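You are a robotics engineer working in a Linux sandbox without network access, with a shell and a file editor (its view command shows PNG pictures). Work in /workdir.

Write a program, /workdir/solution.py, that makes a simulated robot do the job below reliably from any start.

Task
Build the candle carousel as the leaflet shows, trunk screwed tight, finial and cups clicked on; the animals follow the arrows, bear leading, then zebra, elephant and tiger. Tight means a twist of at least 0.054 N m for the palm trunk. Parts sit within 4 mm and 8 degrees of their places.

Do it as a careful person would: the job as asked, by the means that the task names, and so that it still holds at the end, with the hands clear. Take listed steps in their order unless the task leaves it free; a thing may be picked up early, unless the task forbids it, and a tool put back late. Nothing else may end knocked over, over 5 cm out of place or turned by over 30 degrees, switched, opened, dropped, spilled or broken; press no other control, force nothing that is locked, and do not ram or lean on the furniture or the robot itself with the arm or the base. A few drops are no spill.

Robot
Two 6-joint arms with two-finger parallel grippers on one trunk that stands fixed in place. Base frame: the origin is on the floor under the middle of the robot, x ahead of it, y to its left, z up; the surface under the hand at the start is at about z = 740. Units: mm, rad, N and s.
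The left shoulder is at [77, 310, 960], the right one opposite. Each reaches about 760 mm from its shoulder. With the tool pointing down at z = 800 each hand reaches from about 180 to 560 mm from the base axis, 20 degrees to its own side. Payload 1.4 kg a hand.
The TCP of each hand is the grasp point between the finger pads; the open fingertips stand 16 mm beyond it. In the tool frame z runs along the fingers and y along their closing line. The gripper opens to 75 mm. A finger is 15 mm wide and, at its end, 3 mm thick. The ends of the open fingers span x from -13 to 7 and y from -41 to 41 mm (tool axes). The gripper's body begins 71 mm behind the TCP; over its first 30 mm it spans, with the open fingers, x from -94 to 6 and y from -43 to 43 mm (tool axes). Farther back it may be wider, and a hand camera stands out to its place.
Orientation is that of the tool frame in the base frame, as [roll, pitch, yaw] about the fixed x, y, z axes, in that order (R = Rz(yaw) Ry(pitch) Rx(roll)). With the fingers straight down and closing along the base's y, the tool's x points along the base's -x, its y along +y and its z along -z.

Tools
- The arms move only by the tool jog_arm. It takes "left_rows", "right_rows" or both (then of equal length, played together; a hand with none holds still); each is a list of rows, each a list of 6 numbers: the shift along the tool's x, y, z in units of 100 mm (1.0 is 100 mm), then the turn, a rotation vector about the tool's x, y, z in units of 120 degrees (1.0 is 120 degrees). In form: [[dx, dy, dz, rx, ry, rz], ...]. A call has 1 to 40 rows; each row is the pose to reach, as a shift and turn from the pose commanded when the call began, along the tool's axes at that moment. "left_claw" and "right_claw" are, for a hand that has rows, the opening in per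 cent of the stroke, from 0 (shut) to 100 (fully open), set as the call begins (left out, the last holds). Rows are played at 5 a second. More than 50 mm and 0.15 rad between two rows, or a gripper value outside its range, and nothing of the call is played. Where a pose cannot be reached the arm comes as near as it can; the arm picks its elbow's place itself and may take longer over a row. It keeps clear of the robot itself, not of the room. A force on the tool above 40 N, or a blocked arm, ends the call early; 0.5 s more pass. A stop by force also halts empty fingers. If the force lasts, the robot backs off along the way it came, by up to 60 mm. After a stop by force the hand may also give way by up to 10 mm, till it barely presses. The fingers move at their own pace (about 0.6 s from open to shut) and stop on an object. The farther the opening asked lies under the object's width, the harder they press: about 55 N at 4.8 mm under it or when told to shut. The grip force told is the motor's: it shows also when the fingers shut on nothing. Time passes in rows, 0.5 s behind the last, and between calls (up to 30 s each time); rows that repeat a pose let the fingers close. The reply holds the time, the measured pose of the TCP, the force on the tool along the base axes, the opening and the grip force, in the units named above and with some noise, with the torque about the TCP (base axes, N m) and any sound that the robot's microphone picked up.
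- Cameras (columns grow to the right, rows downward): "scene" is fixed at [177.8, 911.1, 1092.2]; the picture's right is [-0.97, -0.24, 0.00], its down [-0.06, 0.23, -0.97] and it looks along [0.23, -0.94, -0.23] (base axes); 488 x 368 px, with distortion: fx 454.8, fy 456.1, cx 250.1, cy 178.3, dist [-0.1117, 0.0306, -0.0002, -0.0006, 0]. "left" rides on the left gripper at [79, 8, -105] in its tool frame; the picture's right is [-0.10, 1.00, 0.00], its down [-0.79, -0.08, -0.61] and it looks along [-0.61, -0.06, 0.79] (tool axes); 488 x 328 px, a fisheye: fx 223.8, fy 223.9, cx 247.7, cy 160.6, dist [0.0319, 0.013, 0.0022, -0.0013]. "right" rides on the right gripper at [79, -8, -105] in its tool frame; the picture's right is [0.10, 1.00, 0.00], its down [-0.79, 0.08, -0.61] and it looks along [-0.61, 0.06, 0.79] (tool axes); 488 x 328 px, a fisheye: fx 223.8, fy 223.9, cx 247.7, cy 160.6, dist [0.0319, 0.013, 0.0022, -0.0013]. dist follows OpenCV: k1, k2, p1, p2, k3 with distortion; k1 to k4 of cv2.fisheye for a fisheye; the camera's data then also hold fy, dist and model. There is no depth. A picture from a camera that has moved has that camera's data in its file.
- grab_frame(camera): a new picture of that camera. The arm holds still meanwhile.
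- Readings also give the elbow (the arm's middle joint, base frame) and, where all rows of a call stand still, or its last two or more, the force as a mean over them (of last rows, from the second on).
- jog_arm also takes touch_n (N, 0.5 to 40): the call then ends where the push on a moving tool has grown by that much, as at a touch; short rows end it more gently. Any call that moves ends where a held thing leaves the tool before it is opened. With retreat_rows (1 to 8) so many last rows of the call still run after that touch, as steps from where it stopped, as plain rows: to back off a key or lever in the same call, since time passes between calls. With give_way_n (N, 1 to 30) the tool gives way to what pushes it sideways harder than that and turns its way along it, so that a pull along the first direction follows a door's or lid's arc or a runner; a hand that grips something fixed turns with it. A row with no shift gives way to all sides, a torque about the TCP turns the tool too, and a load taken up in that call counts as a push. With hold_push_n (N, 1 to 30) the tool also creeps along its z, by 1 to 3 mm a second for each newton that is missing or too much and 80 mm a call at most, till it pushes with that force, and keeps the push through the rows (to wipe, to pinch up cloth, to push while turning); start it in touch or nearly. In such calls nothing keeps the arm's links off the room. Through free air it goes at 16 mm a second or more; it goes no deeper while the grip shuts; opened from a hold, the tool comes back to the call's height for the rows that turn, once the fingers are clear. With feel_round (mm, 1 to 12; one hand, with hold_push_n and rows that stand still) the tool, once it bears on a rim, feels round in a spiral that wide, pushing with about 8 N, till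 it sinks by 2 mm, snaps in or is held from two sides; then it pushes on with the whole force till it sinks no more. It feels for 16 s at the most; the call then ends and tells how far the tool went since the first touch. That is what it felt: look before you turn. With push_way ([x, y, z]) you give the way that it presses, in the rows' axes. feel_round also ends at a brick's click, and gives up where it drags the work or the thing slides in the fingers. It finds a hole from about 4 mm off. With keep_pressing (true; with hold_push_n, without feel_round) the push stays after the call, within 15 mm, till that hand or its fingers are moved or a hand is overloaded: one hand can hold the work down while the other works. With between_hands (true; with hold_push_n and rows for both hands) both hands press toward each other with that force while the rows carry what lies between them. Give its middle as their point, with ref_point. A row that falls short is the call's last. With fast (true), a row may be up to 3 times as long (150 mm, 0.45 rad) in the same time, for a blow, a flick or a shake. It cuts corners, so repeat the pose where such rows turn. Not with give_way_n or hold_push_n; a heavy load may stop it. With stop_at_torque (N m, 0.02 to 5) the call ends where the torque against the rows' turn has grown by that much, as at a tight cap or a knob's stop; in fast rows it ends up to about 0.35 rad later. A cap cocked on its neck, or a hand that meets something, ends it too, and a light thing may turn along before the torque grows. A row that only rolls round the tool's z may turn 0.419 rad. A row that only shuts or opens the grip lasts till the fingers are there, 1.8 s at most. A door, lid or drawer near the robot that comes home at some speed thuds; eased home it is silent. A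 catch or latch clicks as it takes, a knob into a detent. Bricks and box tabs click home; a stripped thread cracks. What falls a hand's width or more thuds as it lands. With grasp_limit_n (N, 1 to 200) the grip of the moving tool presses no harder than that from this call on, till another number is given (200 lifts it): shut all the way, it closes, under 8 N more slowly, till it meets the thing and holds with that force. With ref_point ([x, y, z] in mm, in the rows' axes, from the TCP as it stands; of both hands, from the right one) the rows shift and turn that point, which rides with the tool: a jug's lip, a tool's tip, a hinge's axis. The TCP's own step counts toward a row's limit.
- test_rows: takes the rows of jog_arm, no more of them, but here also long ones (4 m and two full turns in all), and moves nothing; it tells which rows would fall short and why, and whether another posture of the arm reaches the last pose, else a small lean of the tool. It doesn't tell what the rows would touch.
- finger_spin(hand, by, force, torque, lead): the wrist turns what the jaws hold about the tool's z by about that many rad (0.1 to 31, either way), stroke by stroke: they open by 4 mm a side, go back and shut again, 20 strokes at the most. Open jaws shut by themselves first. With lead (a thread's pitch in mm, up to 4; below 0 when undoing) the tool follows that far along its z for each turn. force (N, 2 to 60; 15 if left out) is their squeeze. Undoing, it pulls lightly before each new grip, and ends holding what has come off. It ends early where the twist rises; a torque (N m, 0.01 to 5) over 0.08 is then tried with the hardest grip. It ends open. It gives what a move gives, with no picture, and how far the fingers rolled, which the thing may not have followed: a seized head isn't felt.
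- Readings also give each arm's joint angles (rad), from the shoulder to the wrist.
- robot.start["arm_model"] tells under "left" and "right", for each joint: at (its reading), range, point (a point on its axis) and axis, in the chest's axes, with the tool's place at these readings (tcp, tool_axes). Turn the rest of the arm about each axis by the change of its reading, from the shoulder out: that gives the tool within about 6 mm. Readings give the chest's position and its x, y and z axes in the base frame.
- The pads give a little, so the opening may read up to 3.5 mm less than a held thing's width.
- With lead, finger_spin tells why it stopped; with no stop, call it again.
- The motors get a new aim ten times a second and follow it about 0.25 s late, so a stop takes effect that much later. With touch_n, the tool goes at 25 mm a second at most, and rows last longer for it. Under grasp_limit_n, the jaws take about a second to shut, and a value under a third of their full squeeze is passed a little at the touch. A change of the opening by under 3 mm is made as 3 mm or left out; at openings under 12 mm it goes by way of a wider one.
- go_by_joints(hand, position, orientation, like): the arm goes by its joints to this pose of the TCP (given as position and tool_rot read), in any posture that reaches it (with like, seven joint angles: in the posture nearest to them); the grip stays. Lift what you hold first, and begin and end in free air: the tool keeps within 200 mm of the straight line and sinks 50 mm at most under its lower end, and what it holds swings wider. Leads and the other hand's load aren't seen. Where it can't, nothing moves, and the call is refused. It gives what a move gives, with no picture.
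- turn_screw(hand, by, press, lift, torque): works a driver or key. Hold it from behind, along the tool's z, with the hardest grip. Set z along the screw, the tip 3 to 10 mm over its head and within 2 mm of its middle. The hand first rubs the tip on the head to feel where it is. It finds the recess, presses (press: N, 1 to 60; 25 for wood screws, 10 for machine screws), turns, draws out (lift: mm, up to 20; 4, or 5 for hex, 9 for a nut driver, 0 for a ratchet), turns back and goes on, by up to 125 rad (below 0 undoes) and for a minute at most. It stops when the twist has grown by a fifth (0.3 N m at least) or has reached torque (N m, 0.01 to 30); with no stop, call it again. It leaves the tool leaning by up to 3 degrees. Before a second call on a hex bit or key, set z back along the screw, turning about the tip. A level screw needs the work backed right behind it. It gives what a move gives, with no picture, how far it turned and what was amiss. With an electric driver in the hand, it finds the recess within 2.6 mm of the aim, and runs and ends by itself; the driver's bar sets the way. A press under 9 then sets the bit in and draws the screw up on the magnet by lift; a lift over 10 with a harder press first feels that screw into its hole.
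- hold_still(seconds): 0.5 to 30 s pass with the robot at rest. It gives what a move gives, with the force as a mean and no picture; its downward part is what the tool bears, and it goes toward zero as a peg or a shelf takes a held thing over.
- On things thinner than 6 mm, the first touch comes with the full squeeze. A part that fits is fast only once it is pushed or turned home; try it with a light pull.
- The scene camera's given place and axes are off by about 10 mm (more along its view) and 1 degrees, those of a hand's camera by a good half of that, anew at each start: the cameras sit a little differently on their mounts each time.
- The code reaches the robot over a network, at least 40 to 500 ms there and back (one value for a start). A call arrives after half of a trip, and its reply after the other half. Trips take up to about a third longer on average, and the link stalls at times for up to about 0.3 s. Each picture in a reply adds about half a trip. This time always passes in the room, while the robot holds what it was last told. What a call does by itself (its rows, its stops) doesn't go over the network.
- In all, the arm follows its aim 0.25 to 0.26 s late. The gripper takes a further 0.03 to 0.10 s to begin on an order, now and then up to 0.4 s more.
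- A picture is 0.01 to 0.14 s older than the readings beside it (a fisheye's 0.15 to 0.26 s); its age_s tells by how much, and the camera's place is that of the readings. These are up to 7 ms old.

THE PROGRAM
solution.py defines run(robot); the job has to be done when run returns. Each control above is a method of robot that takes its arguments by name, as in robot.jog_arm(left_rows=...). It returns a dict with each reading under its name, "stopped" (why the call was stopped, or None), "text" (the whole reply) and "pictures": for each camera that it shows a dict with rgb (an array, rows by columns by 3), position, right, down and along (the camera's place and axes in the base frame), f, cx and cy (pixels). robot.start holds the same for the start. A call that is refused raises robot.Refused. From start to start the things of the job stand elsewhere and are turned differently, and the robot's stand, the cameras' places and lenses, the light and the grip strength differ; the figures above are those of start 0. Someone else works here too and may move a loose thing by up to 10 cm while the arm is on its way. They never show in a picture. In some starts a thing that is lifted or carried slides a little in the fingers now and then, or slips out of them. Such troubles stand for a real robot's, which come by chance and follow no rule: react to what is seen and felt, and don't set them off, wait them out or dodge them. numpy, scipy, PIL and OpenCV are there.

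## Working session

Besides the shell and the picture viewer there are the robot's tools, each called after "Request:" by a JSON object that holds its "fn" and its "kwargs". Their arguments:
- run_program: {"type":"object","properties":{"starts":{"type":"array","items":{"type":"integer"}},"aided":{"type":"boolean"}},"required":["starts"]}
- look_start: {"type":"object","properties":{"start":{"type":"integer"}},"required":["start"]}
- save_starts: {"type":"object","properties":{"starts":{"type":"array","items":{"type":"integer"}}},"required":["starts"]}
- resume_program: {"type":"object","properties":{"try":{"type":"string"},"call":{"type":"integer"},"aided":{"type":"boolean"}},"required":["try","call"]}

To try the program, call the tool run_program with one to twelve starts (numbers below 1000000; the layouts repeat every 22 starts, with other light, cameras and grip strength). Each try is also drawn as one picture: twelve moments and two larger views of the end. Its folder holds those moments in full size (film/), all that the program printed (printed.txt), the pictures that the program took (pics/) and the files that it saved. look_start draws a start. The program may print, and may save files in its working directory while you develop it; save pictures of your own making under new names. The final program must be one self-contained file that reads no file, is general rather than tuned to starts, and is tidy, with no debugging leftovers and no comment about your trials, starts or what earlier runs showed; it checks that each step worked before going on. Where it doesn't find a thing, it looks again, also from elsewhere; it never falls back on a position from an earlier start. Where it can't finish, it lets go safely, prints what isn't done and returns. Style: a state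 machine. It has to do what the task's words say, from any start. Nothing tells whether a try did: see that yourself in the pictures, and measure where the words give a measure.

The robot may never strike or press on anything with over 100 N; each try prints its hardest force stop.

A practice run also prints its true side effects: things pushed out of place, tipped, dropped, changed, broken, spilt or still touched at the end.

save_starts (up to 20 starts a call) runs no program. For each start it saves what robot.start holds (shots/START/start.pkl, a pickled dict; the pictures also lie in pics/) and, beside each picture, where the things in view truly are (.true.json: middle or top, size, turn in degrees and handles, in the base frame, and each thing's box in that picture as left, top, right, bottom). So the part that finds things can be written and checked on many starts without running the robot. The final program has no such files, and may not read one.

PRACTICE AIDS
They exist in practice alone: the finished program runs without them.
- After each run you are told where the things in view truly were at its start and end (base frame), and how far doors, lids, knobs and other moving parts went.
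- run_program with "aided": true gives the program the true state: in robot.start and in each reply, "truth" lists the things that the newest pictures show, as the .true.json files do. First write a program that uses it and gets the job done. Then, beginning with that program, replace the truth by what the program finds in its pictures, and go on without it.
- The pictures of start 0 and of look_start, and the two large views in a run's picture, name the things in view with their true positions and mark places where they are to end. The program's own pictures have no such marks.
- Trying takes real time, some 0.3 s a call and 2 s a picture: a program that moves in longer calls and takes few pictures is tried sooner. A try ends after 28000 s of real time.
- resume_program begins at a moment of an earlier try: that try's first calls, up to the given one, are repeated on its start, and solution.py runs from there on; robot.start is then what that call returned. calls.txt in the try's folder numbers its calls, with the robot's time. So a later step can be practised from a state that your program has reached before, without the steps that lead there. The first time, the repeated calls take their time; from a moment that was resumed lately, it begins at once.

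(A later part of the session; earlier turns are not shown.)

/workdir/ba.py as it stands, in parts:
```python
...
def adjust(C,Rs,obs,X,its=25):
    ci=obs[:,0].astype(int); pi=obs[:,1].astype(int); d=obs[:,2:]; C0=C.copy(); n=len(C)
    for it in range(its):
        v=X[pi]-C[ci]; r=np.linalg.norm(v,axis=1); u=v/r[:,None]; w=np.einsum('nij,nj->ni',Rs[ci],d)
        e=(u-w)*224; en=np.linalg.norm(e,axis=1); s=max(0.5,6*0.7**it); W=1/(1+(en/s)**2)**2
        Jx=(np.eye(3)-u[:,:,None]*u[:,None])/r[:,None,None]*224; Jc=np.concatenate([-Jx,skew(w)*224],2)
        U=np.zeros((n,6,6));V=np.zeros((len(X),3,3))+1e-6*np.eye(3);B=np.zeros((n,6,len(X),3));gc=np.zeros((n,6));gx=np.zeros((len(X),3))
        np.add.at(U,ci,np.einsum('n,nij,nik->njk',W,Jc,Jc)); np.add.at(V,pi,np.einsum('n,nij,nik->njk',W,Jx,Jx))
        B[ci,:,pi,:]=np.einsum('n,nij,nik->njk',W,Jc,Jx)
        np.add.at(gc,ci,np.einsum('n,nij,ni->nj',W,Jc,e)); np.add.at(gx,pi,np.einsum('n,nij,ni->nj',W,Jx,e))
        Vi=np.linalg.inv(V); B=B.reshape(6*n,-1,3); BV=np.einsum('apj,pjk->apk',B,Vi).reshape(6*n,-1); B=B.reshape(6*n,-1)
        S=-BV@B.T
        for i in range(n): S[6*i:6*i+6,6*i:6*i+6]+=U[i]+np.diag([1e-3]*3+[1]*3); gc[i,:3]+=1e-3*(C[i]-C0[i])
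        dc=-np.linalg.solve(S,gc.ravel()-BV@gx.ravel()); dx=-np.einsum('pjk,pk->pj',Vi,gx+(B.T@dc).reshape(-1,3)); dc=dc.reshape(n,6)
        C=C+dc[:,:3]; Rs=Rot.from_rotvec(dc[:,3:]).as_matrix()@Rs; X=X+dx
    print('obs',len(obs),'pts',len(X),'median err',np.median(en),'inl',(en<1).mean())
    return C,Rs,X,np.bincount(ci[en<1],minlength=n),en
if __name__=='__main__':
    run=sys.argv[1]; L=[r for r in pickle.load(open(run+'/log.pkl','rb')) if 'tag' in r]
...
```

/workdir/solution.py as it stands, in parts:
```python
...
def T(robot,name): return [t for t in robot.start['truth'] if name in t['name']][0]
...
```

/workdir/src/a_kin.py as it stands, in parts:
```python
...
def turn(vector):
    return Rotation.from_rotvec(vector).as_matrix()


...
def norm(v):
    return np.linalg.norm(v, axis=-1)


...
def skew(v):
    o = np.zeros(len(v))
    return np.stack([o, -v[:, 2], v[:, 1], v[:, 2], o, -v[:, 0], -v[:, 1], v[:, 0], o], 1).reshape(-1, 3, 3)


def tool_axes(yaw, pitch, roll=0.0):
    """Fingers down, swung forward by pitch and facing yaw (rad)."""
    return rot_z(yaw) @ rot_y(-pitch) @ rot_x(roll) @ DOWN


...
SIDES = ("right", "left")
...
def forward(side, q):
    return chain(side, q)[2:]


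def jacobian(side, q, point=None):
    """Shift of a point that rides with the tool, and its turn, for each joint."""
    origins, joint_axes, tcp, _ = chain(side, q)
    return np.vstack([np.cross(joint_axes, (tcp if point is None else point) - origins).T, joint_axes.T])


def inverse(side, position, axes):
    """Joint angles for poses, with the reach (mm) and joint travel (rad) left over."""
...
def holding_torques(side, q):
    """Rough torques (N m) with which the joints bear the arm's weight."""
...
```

```bash
cd /workdir; cat > src/x_col.py <<'E'
import pickle,time
LOG=[]
def extra(r):
    return [l for l in r['text'].split('\n') if not l.startswith(('t:','left_','right_','chest','right joints allow','left joints allow'))]
def canon(side,q):
    s=1 if side=='right' else -1
    return np.array([s*q[0],q[1],q[3]-np.pi/2,q[4]-np.pi/2,-s*(q[5]-np.pi/2),-s*q[6]])
def ori(y=0,p=0,r=0): return tool_axes(*np.radians([y,p,r]))
class XArm:
    def __init__(s,robot,side):
        s.r=robot; s.side=side; s.last=robot.start
        s.sync()
    def pose(s):
        return np.array(s.last[s.side+'_position'],float),Rotation.from_euler('xyz',s.last[s.side+'_tool_rot']).as_matrix()
    def q(s): return canon(s.side,s.last[s.side+'_joint angles'])
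    def rows(s,p,R,step=35,rstep=0.14,hold=0):
        d=s.R.T@(np.asarray(p,float)-s.p); w=Rotation.from_matrix(s.R.T@R).as_rotvec()
        n=max(1,int(np.ceil(max(np.linalg.norm(d)/step,np.linalg.norm(w)/rstep))))
        rows=[list(np.r_[d/100,w/np.radians(120)]*(k+1)/n) for k in range(n)]
        return [[float(x) for x in r] for r in rows+[rows[-1]]*hold]
    def ok(s,p,R):
        a,sl,m=inverse(s.side,np.array(p,float),R); return sl>3 and m>0.02
    def sync(s):
        p,R=s.pose()
        s.last=s.r.go_by_joints(hand=s.side,position=[float(x) for x in p],orientation=list(s.last[s.side+'_tool_rot']),like=list(s.last[s.side+'_joint angles']))
        s.p,s.R=p,R
    def go(s,p,R=None,claw=None,step=35,hold=0,tag=None,**kw):
        R=s.R if R is None else R
        if not s.ok(p,R): print('unreachable',s.side,p); return None
        kw[s.side+'_rows']=s.rows(p,R,step,hold=hold)
        if claw is not None: kw[s.side+'_claw']=claw
        s.last=s.r.jog_arm(**kw); s.p=np.array(p,float); s.R=R
        s.last['cmd']=(s.side,s.p,s.R); s.last['mtag']=tag
        if s.last['stopped'] or 'reach' in s.last['text']: print('go',np.round(p,1),s.last['stopped'],extra(s.last))
        LOG.append(s.last)
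        return s.last
    def look(s,cam=None,tag=None):
        r=s.r.grab_frame(camera=cam or s.side)
        r['tag']=tag; r['reading']={k:v for k,v in s.last.items() if k not in('truth','pictures')}
        LOG.append(r)
        return r
def save(): pickle.dump(LOG,open('log.pkl','wb'))
VIEWS=[(290,330,960,0,-15,0),(420,330,950,0,0,0),(560,320,950,0,22,0),(520,200,960,20,30,-25),(400,230,950,80,5,0),(330,250,960,100,10,20),(300,130,960,30,-15,0),(430,110,960,25,5,20),(560,100,960,20,42,0),(440,150,970,-30,15,-15),(370,170,960,-70,5,10),(330,270,1000,0,30,25),(300,20,1000,35,25,-20),(400,0,980,60,35,0)]
def run(robot):
    A={s:XArm(robot,s) for s in SIDES}
    A['left'].go([280,430,1000],ori())
    for side,sg in (('right',1),('left',-1)):
        a=A[side]
        for x,y,z,yaw,pitch,roll in VIEWS:
            if a.go([x,-sg*y,z],ori(sg*yaw,pitch,sg*roll),hold=2): a.look(tag='cal')
        for k in range(3):
            a.last=dict(robot.hold_still(seconds=0.5),cmd=a.last['cmd']); a.look(tag='still')
        a.go([300,-sg*300,980],ori())
        for claw in (0,30,60,100):
            a.go(a.p,claw=claw,hold=5); a.look(tag='claw')
    a,b=A['right'],A['left']
    b.go([330,120,1000],ori(-75,45),hold=2)
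    for claw in (0,100):
      for yaw,pitch,roll in ((0,0,0),(90,0,0),(45,0,0),(60,60,0)):
        if a.go([400,-130,960],ori(yaw,pitch,roll),claw=claw,hold=2): a.look('left',tag='grip')
    b.go([280,430,1000],ori())
    rng=np.random.default_rng(1)
    for k in range(8):
        p0=np.array([430,-150,900])+rng.uniform(-30,30,3); R=ori(22,20)
        a.go(p0,R,hold=1,tag=('it',p0))
        for i in range(5): a.go(a.p+p0-a.pose()[0],hold=1,tag=('it',p0))
    for k in range(10):
        p0=np.array([430,-150,900])+rng.uniform(-30,30,3); R=ori(22,20)
        a.go(p0,R,hold=1,tag=('pre',p0)); q0=inverse('right',p0,R)[0]
        rows=[]
        for i,amp in enumerate(np.linspace(1,0,11)):
            p,Rr=forward('right',q0+(-1)**i*amp*np.array([8,22,-22,22,10,10])*1e-3*(1+k%2))
            rows+=a.rows(p,Rr,step=1000,rstep=10)
        a.last=robot.jog_arm(right_rows=rows); a.last['cmd']=('right',a.p,a.R); a.last['mtag']=('dith',p0); LOG.append(a.last)
    for k in range(3):
        p0=np.array([430,-150,900])+rng.uniform(-30,30,3); R=ori(22,20)
        for i in range(4):
            a.go(p0+[0,0,25],R,hold=1,step=5); a.go(p0,hold=1,step=5,tag=('rep',p0)); a.go(p0-[0,0,5],hold=1,step=2.5,tag=('rep2',p0-[0,0,5]))
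    save()
E
cat src/a_kin.py src/x_col.py > solution.py
```

```text
(no output)
```

Request:
{"fn": "run_program", "kwargs": {"starts": [11,17,4], "aided": true}}

```text
start 11: the program ran to its end; ended at 306 s after 199 calls; force stops 0; side effects: none; picture: runs/006_start11/film.png
truly, at the start (base frame, mm): carousel base middle [383.0, -165.0, 770.0], turned -90.0 degrees; brass collar middle [255.0, -140.0, 748.0], turned 24.0 degrees; carousel turntable middle [488.0, -352.0, 761.0], turned -73.0 degrees; wooden tiger middle [199.0, -57.0, 758.0], turned 139.0 degrees; wooden elephant middle [508.0, 139.0, 760.0], turned 2.0 degrees; wooden zebra middle [208.0, 102.0, 763.0], turned 157.0 degrees; wooden bear middle [227.0, -218.0, 758.0], turned 101.0 degrees; palm crown middle [197.0, -339.0, 751.0], turned -97.0 degrees; carousel fan middle [329.0, -386.0, 754.0], turned 96.0 degrees; thin red candle middle [284.0, 75.0, 779.0], turned 87.0 degrees; thin red candle middle [334.0, 73.0, 779.0], turned 87.0 degrees; thin red candle middle [384.0, 70.0, 779.0], turned 87.0 degrees; thin red candle middle [434.0, 68.0, 779.0], turned 87.0 degrees; palm trunk middle [486.0, 15.0, 813.0], turned 87.0 degrees; brass finial middle [209.0, 21.0, 750.0], turned -90.0 degrees; candle cup middle [318.0, 166.0, 755.0], turned -1.0 degrees
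truly, at the end (base frame, mm): carousel base middle [383.0, -165.0, 770.0], turned -90.0 degrees; brass collar middle [255.0, -140.0, 748.0], turned 24.0 degrees; carousel turntable middle [488.0, -352.0, 761.0], turned -73.0 degrees; wooden tiger middle [199.0, -57.0, 758.0], turned 139.0 degrees; wooden elephant middle [508.0, 139.0, 760.0], turned 2.0 degrees; wooden zebra middle [208.0, 102.0, 763.0], turned 157.0 degrees; wooden bear middle [227.0, -218.0, 758.0], turned 101.0 degrees; palm crown middle [197.0, -339.0, 751.0], turned -97.0 degrees; carousel fan middle [329.0, -386.0, 754.0], turned 96.0 degrees; thin red candle middle [284.0, 75.0, 779.0], turned 87.0 degrees; thin red candle middle [334.0, 73.0, 779.0], turned 87.0 degrees; thin red candle middle [384.0, 70.0, 779.0], turned 87.0 degrees; thin red candle middle [434.0, 68.0, 779.0], turned 87.0 degrees; palm trunk middle [486.0, 15.0, 813.0], turned 87.0 degrees; brass finial middle [209.0, 21.0, 750.0], turned -90.0 degrees; candle cup middle [318.0, 166.0, 755.0], turned -1.0 degrees
unreachable right [330, -250, 960]
unreachable right [300, -130, 960]
unreachable right [440, -150, 970]
unreachable left [330, 250, 960]
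unreachable left [300, 130, 960]
unreachable left [440, 150, 970]

start 17: the program ran to its end; ended at 322 s after 199 calls; force stops 0; side effects: none; picture: runs/006_start17/film.png
truly, at the start (base frame, mm): carousel base middle [584.0, -91.0, 770.0], turned -86.0 degrees; brass collar middle [682.0, -417.0, 748.0], turned 32.0 degrees; carousel turntable middle [638.0, -328.0, 761.0], turned -95.0 degrees; wooden tiger middle [330.0, 6.0, 758.0], turned -21.0 degrees; wooden elephant middle [353.0, 57.0, 760.0], turned 84.0 degrees; wooden zebra middle [418.0, -46.0, 763.0], turned -87.0 degrees; wooden bear middle [427.0, -182.0, 758.0], turned 130.0 degrees; palm crown middle [381.0, -262.0, 751.0], turned 105.0 degrees; carousel fan middle [473.0, -371.0, 754.0], turned 100.0 degrees; thin red candle middle [443.0, 110.0, 779.0], turned 90.0 degrees; thin red candle middle [493.0, 110.0, 779.0], turned 90.0 degrees; thin red candle middle [543.0, 110.0, 779.0], turned 90.0 degrees; thin red candle middle [593.0, 110.0, 779.0], turned 90.0 degrees; palm trunk middle [648.0, 60.0, 813.0], turned 90.0 degrees; brass finial middle [683.0, 148.0, 750.0], turned 140.0 degrees; candle cup middle [619.0, 194.0, 755.0], turned 33.0 degrees
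truly, at the end (base frame, mm): carousel base middle [584.0, -91.0, 770.0], turned -86.0 degrees; brass collar middle [682.0, -417.0, 748.0], turned 32.0 degrees; carousel turntable middle [638.0, -328.0, 761.0], turned -95.0 degrees; wooden tiger middle [330.0, 6.0, 758.0], turned -21.0 degrees; wooden elephant middle [353.0, 57.0, 760.0], turned 84.0 degrees; wooden zebra middle [418.0, -46.0, 763.0], turned -87.0 degrees; wooden bear middle [427.0, -182.0, 758.0], turned 130.0 degrees; palm crown middle [381.0, -262.0, 751.0], turned 105.0 degrees; carousel fan middle [473.0, -371.0, 754.0], turned 100.0 degrees; thin red candle middle [443.0, 110.0, 779.0], turned 90.0 degrees; thin red candle middle [493.0, 110.0, 779.0], turned 90.0 degrees; thin red candle middle [543.0, 110.0, 779.0], turned 90.0 degrees; thin red candle middle [593.0, 110.0, 779.0], turned 90.0 degrees; palm trunk middle [648.0, 60.0, 813.0], turned 90.0 degrees; brass finial middle [683.0, 148.0, 750.0], turned 140.0 degrees; candle cup middle [619.0, 194.0, 755.0], turned 33.0 degrees
unreachable right [330, -250, 960]
unreachable right [300, -130, 960]
unreachable right [440, -150, 970]
unreachable left [330, 250, 960]
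unreachable left [300, 130, 960]
unreachable left [440, 150, 970]

start 4: the program ran to its end; ended at 319 s after 199 calls; force stops 0; side effects: none; picture: runs/006_start4/film.png
truly, at the start (base frame, mm): carousel base middle [573.0, -123.0, 770.0], turned -89.0 degrees; brass collar middle [556.0, -255.0, 748.0], turned -131.0 degrees; carousel turntable middle [686.0, -362.0, 761.0], turned -77.0 degrees; wooden tiger middle [454.0, 182.0, 758.0], turned 82.0 degrees; wooden elephant middle [385.0, -14.0, 760.0], turned -113.0 degrees; wooden zebra middle [420.0, -338.0, 763.0], turned 133.0 degrees; wooden bear middle [384.0, 103.0, 758.0], turned -11.0 degrees; palm crown middle [421.0, -227.0, 751.0], turned -97.0 degrees; carousel fan middle [530.0, -362.0, 754.0], turned 95.0 degrees; thin red candle middle [451.0, 117.0, 779.0], turned 86.0 degrees; thin red candle middle [501.0, 113.0, 779.0], turned 86.0 degrees; thin red candle middle [551.0, 110.0, 779.0], turned 86.0 degrees; thin red candle middle [601.0, 106.0, 779.0], turned 86.0 degrees; brass finial middle [728.0, -174.0, 750.0], turned -75.0 degrees; candle cup middle [375.0, -76.0, 755.0], turned 101.0 degrees; candle cup middle [567.0, 195.0, 755.0], turned -99.0 degrees
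truly, at the end (base frame, mm): carousel base middle [573.0, -123.0, 770.0], turned -89.0 degrees; brass collar middle [556.0, -255.0, 748.0], turned -131.0 degrees; carousel turntable middle [686.0, -362.0, 761.0], turned -77.0 degrees; wooden tiger middle [454.0, 182.0, 758.0], turned 82.0 degrees; wooden elephant middle [385.0, -14.0, 760.0], turned -113.0 degrees; wooden zebra middle [420.0, -338.0, 763.0], turned 133.0 degrees; wooden bear middle [384.0, 103.0, 758.0], turned -11.0 degrees; palm crown middle [421.0, -227.0, 751.0], turned -97.0 degrees; carousel fan middle [530.0, -362.0, 754.0], turned 95.0 degrees; thin red candle middle [451.0, 117.0, 779.0], turned 86.0 degrees; thin red candle middle [501.0, 113.0, 779.0], turned 86.0 degrees; thin red candle middle [551.0, 110.0, 779.0], turned 86.0 degrees; thin red candle middle [601.0, 106.0, 779.0], turned 86.0 degrees; palm trunk middle [652.0, 52.0, 813.0], turned 86.0 degrees; brass finial middle [728.0, -174.0, 750.0], turned -75.0 degrees; candle cup middle [375.0, -76.0, 755.0], turned 101.0 degrees
unreachable right [330, -250, 960]
unreachable right [300, -130, 960]
unreachable right [440, -150, 970]
unreachable left [330, 250, 960]
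unreachable left [300, 130, 960]
unreachable left [440, 150, 970]
```

```bash
cd /workdir; cat > an1.py <<'E'
import sys; sys.path.insert(0,'src')
exec(open('src/a_kin.py').read()); exec(open('src/x_col.py').read())
np.set_printoptions(precision=1,suppress=True,linewidth=190)
L=pickle.load(open('runs/006_start11/log.pkl','rb'))
for r in L:
    if r.get('tag')=='still':
        s=r['reading']['cmd'][0]; p=r['pictures'][s]; print(s,r['reading'][s+'_position'],r['reading'][s+'_tool_rot'],r['reading'][s+'_joint angles'],p['position'],list(p['along'].round(4).tolist()))
last=None;o=''
for r in L:
    if r.get('mtag'):
        t,p0=r['mtag']
        key=tuple(p0[:2])
        if key!=last: o+='\n'+t+' '
        last=key
        o+=str(np.array(r['right_position'])-p0)
print(o)
ims=[r['pictures']['left']['rgb'][::-1,::-1,::-1] for r in L if r.get('tag')=='grip']
ims=[(255*(i/255.)**0.6).astype(np.uint8) for i in ims]
cv2.imwrite('v/a.png',np.vstack([np.hstack(ims[i:i+4]) for i in range(0,8,4)]))
ims=[r['pictures']['right']['rgb'][:,:,::-1] for r in L if r.get('tag')=='claw' and 'right' in r['pictures']]
ims=[cv2.resize((255*(i[100:,60:430]/255.)**0.6).astype(np.uint8),None,fx=2.5,fy=2.5,interpolation=cv2.INTER_CUBIC) for i in ims]
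cv2.imwrite('v/b.png',np.vstack([np.hstack(ims[i:i+2]) for i in range(0,4,2)]))
E
python3 an1.py
```

```text
right [399.4, 1.2, 980.7] [-3.138, 0.612, -2.094] [0.679, 0.328, 0.0, 1.506, 0.726, 1.365, -0.305] [ 343.8 -110.9 1021.1] [0.4277, 0.8537, -0.2971]
right [399.4, 1.2, 980.6] [-3.138, 0.612, -2.094] [0.679, 0.328, 0.0, 1.506, 0.726, 1.365, -0.305] [ 343.7 -110.9 1021.1] [0.4277, 0.8537, -0.2972]
right [399.4, 1.2, 980.6] [-3.14, 0.612, -2.094] [0.679, 0.328, 0.0, 1.506, 0.726, 1.365, -0.305] [ 343.7 -110.9 1021. ] [0.4276, 0.8536, -0.2973]
left [398.9, 0.4, 981.4] [3.141, 0.613, 2.096] [0.677, 0.321, 0.0, 1.513, 0.726, 1.363, -0.305] [ 342.4  112.8 1022.1] [0.4278, -0.8549, -0.2938]
left [399.0, 0.4, 981.4] [3.141, 0.612, 2.098] [0.677, 0.321, 0.0, 1.513, 0.726, 1.363, -0.305] [ 342.5  112.8 1022.1] [0.4278, -0.8549, -0.2937]
left [399.0, 0.4, 981.4] [-3.141, 0.614, 2.098] [0.677, 0.321, 0.0, 1.513, 0.726, 1.363, -0.305] [ 342.5  112.8 1022.1] [0.4279, -0.8549, -0.2936]

it [ 0.4 -0.6  1.5][-0.2  0.5  0.2][-0.   0.1  0.2][-0.   0.1  0.2][0.1 0.1 0.2][0.1 0.1 0.2]
it [-0.8 -2.1 -0.3][ 0.3 -0.1 -0.2][-0.2  0.1  0.1][-0.2  0.1  0.1][1.1 0.3 0.7][0.8 0.5 0.3]
it [-0.1 -1.1 -3.4][-1.   0.3 -1.2][0.7 0.4 1.3][0.5 0.3 1. ][-0.6 -0.5  0.3][-0.6 -0.6  0.3]
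it [-0.9  0.1 -1.6][-0.6 -0.3 -1.5][0.5 0.1 0.1][0.6 0.1 0.2][0.4 0.6 0.6][ 0.  -0.2  0.5]
it [-2.2 -0.   0.5][ 0.2  0.9 -0.1][0.5 0.2 0.1][ 1.1 -0.2  0.1][ 0.9 -0.   0.2][-0.3 -0.7 -1.4]
it [ 0.7  1.2 -2.6][-1.  -0.5 -0.8][-0.8 -0.6 -0.2][ 0.4 -0.3  1.4][ 0.4 -0.   1.3][0.3 0.1 1.4]
it [ 1.6  1.7 -0.9][-0.2  0.5 -0.2][ 0.2 -0.1 -0.2][-1.5 -1.  -0.4][-1.5 -0.7 -0. ][1.2 0.3 3.1]
it [ 0.3 -0.4  1.6][-0.1  0.5  0.6][ 0.1 -0.   0.5][-0.7 -0.  -0.6][-0.6 -0.3 -0.6][-0.2  0.2 -0.2]
pre [-1.8  0.1  2.7][-1.5 -0.6  0. ]
pre [ 0.8  0.2 -0.2][-0.  -0.  -0.3]
pre [-2.1  0.1  0.1][-0.2  0.2  0.1]
pre [-1.   0.4  0.7][-1.   0.1 -0.2]
pre [-1.1  0.7 -1.9][-0.6 -0.5 -0.8]
pre [ 1.7 -0.5 -1.5][-0.6  0.1 -0.6]
pre [-0.3  1.7  1.8][-1.  -0.6 -1.5]
pre [-0.1 -0.8  2.1][-0.4 -0.2 -1. ]
pre [-1.1  0.9 -0.7][ 0.6  0.7 -0.1]
pre [ 0.6 -2.6 -0.1][-0.5  0.5  0.3]
rep [-0.8 -0.1  2.4][0.  0.1 2.7][-0.6  0.   3.5][0.5 0.7 3.7][0.5 1.2 4.3][-0.5  0.4  3.1][-0.3  0.9  3.6][-0.2  0.1  3.3]
rep [0.2 0.  2.8][1.  0.6 4.3][0.2 0.6 3.4][0.  0.6 2.8][0.1 0.7 4.2][ 0.5 -0.3  3.7][-0.4  0.2  3.9][0.  0.3 3.6]
rep [-0.8 -0.2  2.8][0.9 0.4 4. ][ 1.2 -0.   3.1][ 0.6 -0.1  3.6][-0.4 -0.3  3.2][-0.2 -0.7  2.9][ 1.1 -0.4  3. ][ 1.3 -0.1  3.2]
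```

View /workdir/v/a.png

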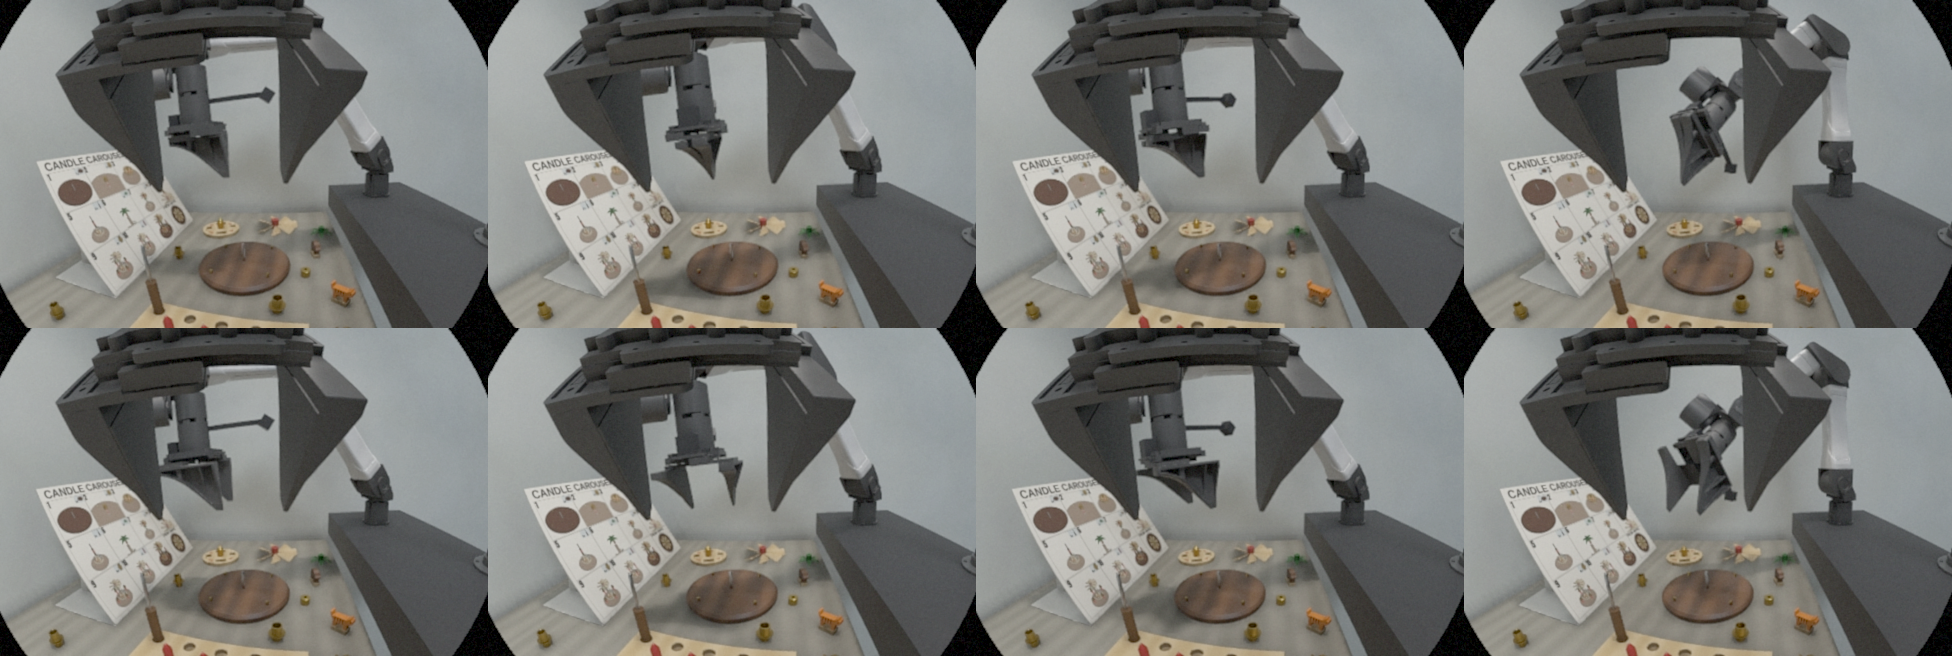

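View /workdir/v/b.png

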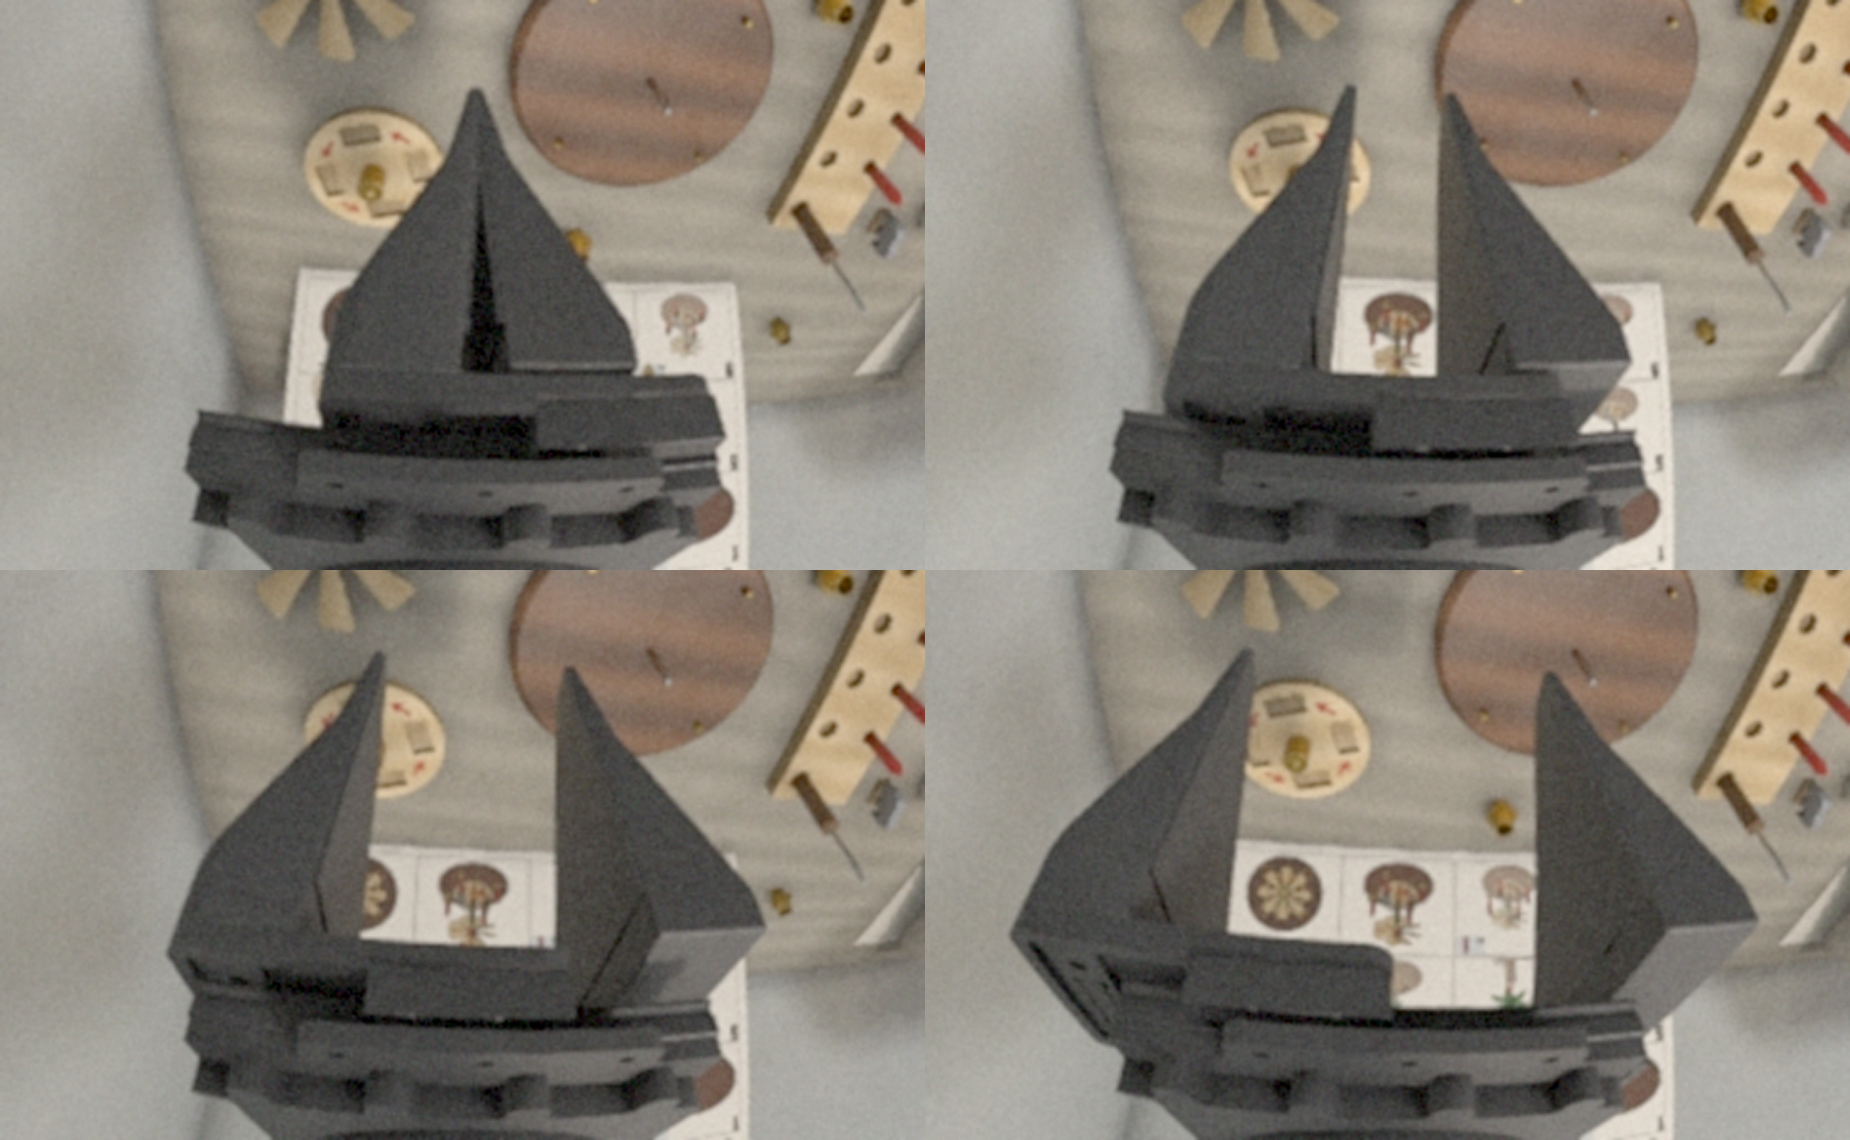

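```bash
cd /workdir; cat > src/b_cam.py <<'E'

# ----------------------------------------------------------------- cameras

MOUNT = {"right": (np.array([79.25, -7.8, -104.8]), turn([-0.5336, -0.4841, 1.4153])),
         "left": (np.array([79.25, 7.8, -104.8]), turn([-0.4966, -0.5476, 1.6016]))}
SAG = np.array([0.0, 1.0, 1.0, 8.0, 10.0, 0.0]) * 1e-3   # rad per N m of holding torque
PLAY = 2.0e-3                                            # backlash of the first joint, rad


class Lens:
    """The fisheye model of a hand camera."""

    def __init__(self, picture):
        self.focal = np.array([picture["f"], picture["fy"]])
        self.centre = np.array([picture["cx"], picture["cy"]])
        self.terms = np.r_[np.asarray(picture["dist"])[::-1], 1.0]
        self.size = np.array(picture["rgb"].shape[1::-1])
        self.angles = np.linspace(0, 1.5, 1500)
        self.radii = self.angles * np.polyval(self.terms, self.angles ** 2)

    def pixels(self, points):
        r = np.maximum(np.hypot(points[..., 0], points[..., 1]), 1e-9)
        angle = np.minimum(np.arctan2(r, points[..., 2]), 1.5)
        scale = angle * np.polyval(self.terms, angle * angle) / r
        return self.centre + self.focal * points[..., :2] * scale[..., None]

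    def rays(self, pixels):
        flat = (pixels - self.centre) / self.focal
        r = np.maximum(norm(flat), 1e-9)
        angle = np.interp(r, self.radii, self.angles)
        return np.concatenate([flat * (np.sin(angle) / r)[..., None], np.cos(angle)[..., None]], -1)


class Calibration:
    """How one arm's joints and camera truly sit, against what is read."""

    def __init__(self, side):
        self.side = side
        self.offsets = np.zeros(6)
        self.shift = np.zeros(3)
        self.twist = np.zeros(3)

    def true_joints(self, q):
        return q + self.offsets - SAG * holding_torques(self.side, q)

    def motor_joints(self, q):
        return q - self.offsets + SAG * holding_torques(self.side, q)

    def mount(self):
        place, axes = MOUNT[self.side]
        return place + self.shift, turn(self.twist) @ axes


class Shot:
    """A hand camera's picture and where the hand was when it was taken."""

    def __init__(self, rgb, lens, calibration, joints, width):
        self.rgb, self.lens, self.calibration, self.joints, self.width = rgb, lens, calibration, joints, width
        self.side = calibration.side
        self.slack = np.zeros(6)
        self.locate()

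    def locate(self):
        self.true_joints = self.calibration.true_joints(self.joints) + self.slack
        self.tcp, self.tool = forward(self.side, self.true_joints)
        place, axes = self.calibration.mount()
        self.place, self.axes = self.tcp + self.tool @ place, self.tool @ axes

    def pixels(self, points):
        return self.lens.pixels((points - self.place) @ self.axes)

    def rays(self, pixels):
        return self.lens.rays(pixels) @ self.axes.T

    def on_level(self, pixels, z):
        rays = self.rays(pixels)
        return self.place + rays * ((z - self.place[2]) / np.minimum(rays[..., 2], -1e-3))[..., None]


def joints_of_picture(side, picture):
    """The motor angles that go with a picture's camera place."""
    place, axes = MOUNT[side]
    tool = Rotation.from_matrix(np.array([picture["right"], picture["down"], picture["along"]]).T @ axes.T).as_matrix()
    return inverse(side, np.asarray(picture["position"]) - tool @ place, tool)[0]
E
cat > cal0.py <<'E'
import sys
for f in ('a_kin','b_cam','x_col'): exec(open(f'src/{f}.py').read())
np.set_printoptions(precision=2,suppress=True,linewidth=190)
def load(run,src='cam'):
    L=pickle.load(open(run+'/log.pkl','rb')); cal={s:Calibration(s) for s in SIDES}; shots=[]; play={s:0 for s in SIDES}; lastq={}
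    for r in L:
        if 'cmd' in r:
            s=r['cmd'][0]; q0=canon(s,r[s+'_joint angles'])[0]
            play[s]=np.clip(play[s]-(q0-lastq.get(s,q0)),-PLAY,PLAY); lastq[s]=q0
        elif r['tag']=='cal':
            s=list(r['pictures'])[0]; p=r['pictures'][s]
            q=joints_of_picture(s,p) if src=='cam' else canon(s,r['reading'][s+'_joint angles'])
            q[0]+=play[s]
            shots.append(Shot(p['rgb'],Lens(p),cal[s],q,75)); shots[-1].truth=r.get('truth')
    return shots,cal,L
def gripmask(ims):
    g=np.array([cv2.GaussianBlur(i,(0,0),1).max(2) for i in ims]); m=(np.percentile(g,85,axis=0)<70).astype(np.uint8)
    return (cv2.dilate(m,np.ones((9,9)))==0).astype(np.uint8)
def features(shot,mask):
    sift=cv2.SIFT_create(contrastThreshold=0.015,enable_precise_upscale=True)
    k,d=sift.detectAndCompute(cv2.cvtColor(shot.rgb,cv2.COLOR_RGB2GRAY),mask)
    ok=np.array([x.size<10 for x in k]); uv=np.array([x.pt for x in k])[ok]; d=np.sqrt(d[ok]/d[ok].sum(1,keepdims=True))
    return shot.lens.rays(uv),d
def match(F):
    P=[]
    for i in range(len(F)):
        for j in range(i):
            s=F[i][1]@F[j][1].T; b=s.argmax(1); ar=np.arange(len(b)); mut=s.argmax(0)[b]==ar; best=s[ar,b]; s[ar,b]=0
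            ok=mut&(1-best<0.55*(1-s.max(1)))
            P.append((i,j,ar[ok],b[ok]))
    return P
def tracks(shots,F,P,tol):
    from scipy.sparse import coo_matrix
    from scipy.sparse.csgraph import connected_components
    st=np.cumsum([0]+[len(f[0]) for f in F]); ray=np.vstack([f[0] for f in F]); cam=np.repeat(np.arange(len(F)),np.diff(st))
    C=np.array([s.place for s in shots])[cam]; W=np.einsum('nij,nj->ni',np.array([s.axes for s in shots])[cam],ray)
    a=np.concatenate([st[i]+x for i,j,x,y in P]); b=np.concatenate([st[j]+y for i,j,x,y in P])
    n=np.cross(W[a],W[b]); base=C[b]-C[a]; nn=np.maximum((n*n).sum(1),1e-9)
    ta=(np.cross(base,W[b])*n).sum(1)/nn; tb=(np.cross(base,W[a])*n).sum(1)/nn
    pa=C[a]+W[a]*ta[:,None]; pb=C[b]+W[b]*tb[:,None]
    ok=(np.minimum(ta,tb)>80)&(np.maximum(ta,tb)<1000)&(norm(pa-pb)<tol*(ta+tb)/2)&(pa[:,2]>TABLE-20-800*tol)
    _,lab=connected_components(coo_matrix((np.ones(ok.sum()),(a[ok],b[ok])),shape=(len(ray),)*2),directed=False)
    key=lab*len(F)+cam; keep=np.bincount(key)[key]==1; keep&=np.bincount(lab[keep],minlength=lab.max()+1)[lab]>=3
    pi=np.unique(lab[keep],return_inverse=True)[1]; Pm=np.eye(3)-W[keep,:,None]*W[keep,None]
    A=np.zeros((pi.max()+1,3,3))+1e-6*np.eye(3); B=np.zeros((pi.max()+1,3)); np.add.at(A,pi,Pm); np.add.at(B,pi,np.einsum('nij,nj->ni',Pm,C[keep]))
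    return cam[keep],pi,ray[keep],np.linalg.solve(A,B[...,None])[...,0]
def adjust(shots,cal,ci,pi,d,X,scales,sagfit=False,slack=0.7e-3):
    n=len(shots); m=24+6*n+6
    sig=np.r_[np.tile(np.r_[[.012,.008,.008,.035,.035,.02],[5]*3,[.008]*3],2),np.full(6*n,slack),np.full(6,1e-2 if sagfit else 1e-9)]
    for s in scales:
        C=np.array([x.place for x in shots]); Rs=np.array([x.axes for x in shots])
        v=X[pi]-C[ci]; r=norm(v); u=v/r[:,None]; w=np.einsum('nij,nj->ni',Rs[ci],d)
        e=(u-w)*224; en=norm(e); W=1/(1+(en/s)**2)**2/max(s*.7,0.5)**2
        Jx=(np.eye(3)-u[:,:,None]*u[:,None])/r[:,None,None]*224; Jc=np.concatenate([-Jx,skew(w)*224],2)
        U=np.zeros((n,6,6));V=np.zeros((len(X),3,3))+1e-6*np.eye(3);B=np.zeros((n,6,len(X),3));gc=np.zeros((n,6));gx=np.zeros((len(X),3))
        np.add.at(U,ci,np.einsum('n,nij,nik->njk',W,Jc,Jc)); np.add.at(V,pi,np.einsum('n,nij,nik->njk',W,Jx,Jx))
        B[ci,:,pi,:]=np.einsum('n,nij,nik->njk',W,Jc,Jx)
        np.add.at(gc,ci,np.einsum('n,nij,ni->nj',W,Jc,e)); np.add.at(gx,pi,np.einsum('n,nij,ni->nj',W,Jx,e))
        Vi=np.linalg.inv(V); B=B.reshape(6*n,-1,3); BV=np.einsum('apj,pjk->apk',B,Vi).reshape(6*n,-1); B=B.reshape(6*n,-1)
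        S=-BV@B.T; A=np.zeros((6*n,m))
        for i,x in enumerate(shots):
            k=slice(6*i,6*i+6); S[k,k]+=U[i]; o=12*SIDES.index(x.side); J=jacobian(x.side,x.true_joints,x.place)
            A[k,o:o+6]=J; A[k,24+6*i:30+6*i]=J; A[k,o+6:o+12]=np.kron(np.eye(2),x.tool); A[k,-6:]=-J*holding_torques(x.side,x.joints)
        x0=np.concatenate([np.r_[cal[t].offsets,cal[t].shift,cal[t].twist] for t in SIDES]+[x.slack for x in shots]+[SAG*sagfit])
        H=A.T@S@A+np.diag(sig**-2.); dx=-np.linalg.solve(H,A.T@(gc.ravel()-BV@gx.ravel())+x0/sig**2)
        X=X-np.einsum('pjk,pk->pj',Vi,gx+(B.T@(A@dx)).reshape(-1,3)); x0+=dx; SAG[:]+=dx[-6:]
        for i,t in enumerate(SIDES): cal[t].offsets,cal[t].shift,cal[t].twist=np.split(x0[12*i:12*i+12],[6,9])
        for i,x in enumerate(shots): x.slack=x0[24+6*i:30+6*i]; x.locate()
    return X,en,np.sqrt(np.diag(np.linalg.inv(H)))
def calibrate(shots,cal,verbose=False,**kw):
    M={s:gripmask([x.rgb for x in shots if x.side==s]) for s in SIDES}
    F=[features(x,M[x.side]) for x in shots]; P=match(F)
    for tol,sc in ((0.12,[30,20,12,8,5,3,2]),(0.012,[2,1.5,1,1,1])):
        ci,pi,d,X=tracks(shots,F,P,tol); X,en,sd=adjust(shots,cal,ci,pi,d,X,sc,**kw)
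    if verbose:
        print('obs',len(ci),'med',np.median(en).round(3),'inl',np.bincount(ci[en<1],minlength=len(shots)),'slack',np.std([x.slack for x in shots],0)*1e3,'SAG',SAG*1e3,sd[-6:]*1e3)
        for i,t in enumerate(SIDES): print(' ',t,cal[t].offsets*1e3,cal[t].shift,cal[t].twist*1e3,'sd',sd[12*i:12*i+12]*np.r_[[1e3]*6,[1]*3,[1e3]*3])
    return X,ci,pi,en
if __name__=='__main__':
  for run in sys.argv[1:]:
    for src in ('cam','joint'):
        shots,cal,L=load(run,src); t=time.time(); X,ci,pi,en=calibrate(shots,cal,True,sagfit=True); print(time.time()-t)
E
python3 cal0.py runs/006_start11 runs/006_start17 runs/006_start4
```

```text
obs 4444 med 0.229 inl [ 71 131 221 241 243 167 257 195 223 203 197 128 217 166 293  49 122 179  97 227 238 210] slack [0.63 0.29 0.34 0.33 0.4  0.27] SAG [ 0.    0.65  0.62  7.02 23.83 -0.  ] [10.    0.13  0.96  1.55  2.28 10.  ]
  right [-15.79   0.68   3.46  61.01  -8.84   6.32] [-0.67 -1.2  -1.65] [-6.67 -2.19 -0.62] sd [1.29 2.61 5.25 4.1  0.95 7.34 0.32 0.93 0.51 0.89 0.73 7.31]
  left [-19.54   2.77 -10.23  24.14  -4.87  -0.87] [-0.94 -8.1   4.86] [ 7.62 -7.56  2.68] sd [1.23 2.65 5.3  4.22 0.97 7.34 0.37 0.95 0.54 0.9  0.72 7.31]
2.2746171951293945
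obs 4448 med 0.229 inl [ 69 129 222 241 244 169 258 196 224 206 196 128 218 166 293  48 122 181  98 228 235 212] slack [0.64 0.39 0.47 0.39 0.41 0.33] SAG [ 0.    0.81  0.88  7.21 22.18 -0.  ] [10.    0.13  0.96  1.55  2.28 10.  ]
  right [-14.02   1.02   0.64  61.16  -9.53   4.8 ] [-0.59 -1.4  -0.98] [-6.56 -3.2  -0.31] sd [1.29 2.62 5.25 4.09 0.95 7.34 0.32 0.93 0.51 0.89 0.73 7.31]
  left [-18.29  -1.68  -8.55  23.16  -5.8   -2.13] [-1.18 -8.21  4.99] [ 7.1  -6.42  2.91] sd [1.24 2.65 5.3  4.23 0.97 7.34 0.37 0.95 0.54 0.9  0.72 7.31]
2.2264597415924072
obs 4566 med 0.21 inl [ 78 101 104 235 170 119 284 161 192 188 261 108 187 242 310 133 101 246 164 234 205 238] slack [0.57 0.37 0.35 0.25 0.47 0.27] SAG [ 0.    0.76  0.09  3.93 18.56  0.  ] [10.    0.13  1.04  1.61  2.27 10.  ]
  right [ -6.14   5.67  -4.01   0.06 -42.47  -7.58] [-5.68  1.46  1.7 ] [ 5.99 -3.31  0.87] sd [1.38 2.83 5.58 4.61 0.98 7.35 0.39 0.91 0.56 0.89 0.79 7.32]
  left [-11.12   8.65  -8.24 -36.38 -31.1  -37.58] [-2.21  0.33 -1.74] [ 0.08 -4.81  5.86] sd [1.4  2.81 5.53 4.57 0.98 7.34 0.39 0.94 0.6  0.89 0.74 7.31]
1.9853050708770752
obs 4563 med 0.208 inl [ 77 100 104 235 169 119 282 159 192 187 260 108 187 241 309 132 101 247 164 234 206 236] slack [0.53 0.46 0.41 0.26 0.45 0.32] SAG [ 0.    0.98 -0.23  4.35 19.34  0.  ] [10.    0.13  1.04  1.61  2.27 10.  ]
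  right [ -4.     6.71  -1.    -2.31 -42.42  -8.27] [-5.39  1.35  1.49] [ 6.45 -3.73  1.  ] sd [1.38 2.83 5.59 4.61 0.98 7.35 0.39 0.91 0.56 0.89 0.79 7.32]
  left [ -9.97   7.94  -6.53 -37.26 -31.33 -37.27] [-2.12  0.35 -1.91] [-0.21 -4.51  5.81] sd [1.4  2.82 5.53 4.58 0.97 7.34 0.38 0.94 0.6  0.89 0.74 7.31]
2.048737049102783
obs 4637 med 0.202 inl [ 72 156 168 322 162 147 348 193 201 189 230 141 221 227 254 168  55 248 104 231 222 243] slack [0.5  0.32 0.35 0.26 0.37 0.23] SAG [ 0.    0.92 -0.01  5.97 20.13 -0.  ] [10.    0.13  1.03  1.56  2.22 10.  ]
  right [ 17.04   4.77  -8.29  -7.06 -13.52  14.81] [-7.97  3.87  3.45] [-10.09  -5.66  -3.43] sd [1.4  2.86 5.56 4.46 0.95 7.35 0.39 0.89 0.55 0.86 0.76 7.32]
  left [ 16.97   5.33   2.39  12.67 -23.31 -12.78] [-3.61  6.18 -6.56] [ -9.89 -11.87   0.02] sd [1.48 2.86 5.54 4.6  0.96 7.35 0.42 0.94 0.58 0.86 0.79 7.31]
1.8231425285339355
obs 4626 med 0.203 inl [ 72 155 167 320 161 146 348 193 204 189 232 140 221 226 254 165  57 247 103 232 222 240] slack [0.52 0.41 0.42 0.33 0.35 0.34] SAG [ 0.    0.8   0.98  6.45 19.09 -0.  ] [10.    0.13  1.03  1.56  2.22 10.  ]
  right [ 15.56   4.95  -9.5  -10.87 -14.55  14.66] [-7.85  3.8   3.76] [-10.19  -4.91  -3.39] sd [1.4  2.87 5.56 4.47 0.95 7.35 0.39 0.89 0.55 0.86 0.77 7.32]
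  left [ 14.53   6.19  -0.48   8.59 -23.24 -13.13] [-3.72  6.23 -6.31] [ -8.98 -11.42   0.06] sd [1.49 2.88 5.54 4.6  0.97 7.35 0.42 0.94 0.58 0.87 0.8  7.31]
1.9051885604858398
```

```bash
cd /workdir; sed -i 's/^SAG = .*/SAG = np.array([0.0, 0.8, 0.6, 6.0, 20.0, 0.0]) * 1e-3   # rad per N m of holding torque/' src/b_cam.py; cat > viz.py <<'E'
import numpy as np, cv2
def plane_view(rgb,pix,origin,ex,ey,xr,yr,sc=8,grid=10,gamma=0.7):
    xs=np.arange(xr[0],xr[1],1/sc); ys=np.arange(yr[1],yr[0],-1/sc)
    P=np.asarray(origin,float)+xs[None,:,None]*np.asarray(ex,float)+ys[:,None,None]*np.asarray(ey,float)
    uv=pix(P).astype(np.float32)
    im=cv2.remap(np.ascontiguousarray(rgb[:,:,::-1]),uv[...,0],uv[...,1],cv2.INTER_CUBIC)
    im=(255*(im/255.)**gamma).astype(np.uint8)
    if grid:
        for x in np.arange(np.ceil(xr[0]/grid)*grid,xr[1],grid):
            u=int(round((x-xr[0])*sc)); im[::4,u]=(255,255,0); cv2.putText(im,'%g'%x,(u+2,im.shape[0]-4),0,0.4,(0,255,255))
        for y in np.arange(np.ceil(yr[0]/grid+1e-6)*grid,yr[1],grid):
            v=int(round((yr[1]-y)*sc)); im[v,::4]=(255,255,0); cv2.putText(im,'%g'%y,(2,v-2),0,0.4,(0,255,255))
    return im
def sheet(path,ims,cols):
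    h=max(i.shape[0] for i in ims)+2; w=max(i.shape[1] for i in ims)+2; rows=(len(ims)+cols-1)//cols
    o=np.zeros((rows*h,cols*w,3),np.uint8)
    for k,i in enumerate(ims): o[k//cols*h:k//cols*h+i.shape[0],k%cols*w:k%cols*w+i.shape[1]]=i
    cv2.imwrite(path,o)
E
cat > an2.py <<'E'
__name__='x'
exec(open('cal0.py').read()); from viz import *
ims=[]
for run in ('runs/006_start11','runs/006_start17'):
    shots,cal,L=load(run); calibrate(shots,cal)
    for side in SIDES:
        c=[r for r in L if r.get('tag')=='claw' and side in r['pictures']]; pl,ax=cal[side].mount(); ln=Lens(c[0]['pictures'][side])
        for r in (c[0],c[3]):
            if run.endswith('17') and r is c[0]: continue
            ims.append(plane_view(r['pictures'][side]['rgb'],lambda P:ln.pixels((P-pl)@ax),[7,0,0],[0,1,0],[0,0,1],(-70,70),(-95,25),4.5))
sheet('v/a.png',ims,3)
E
python3 an2.py
```

```text
(no output)
```

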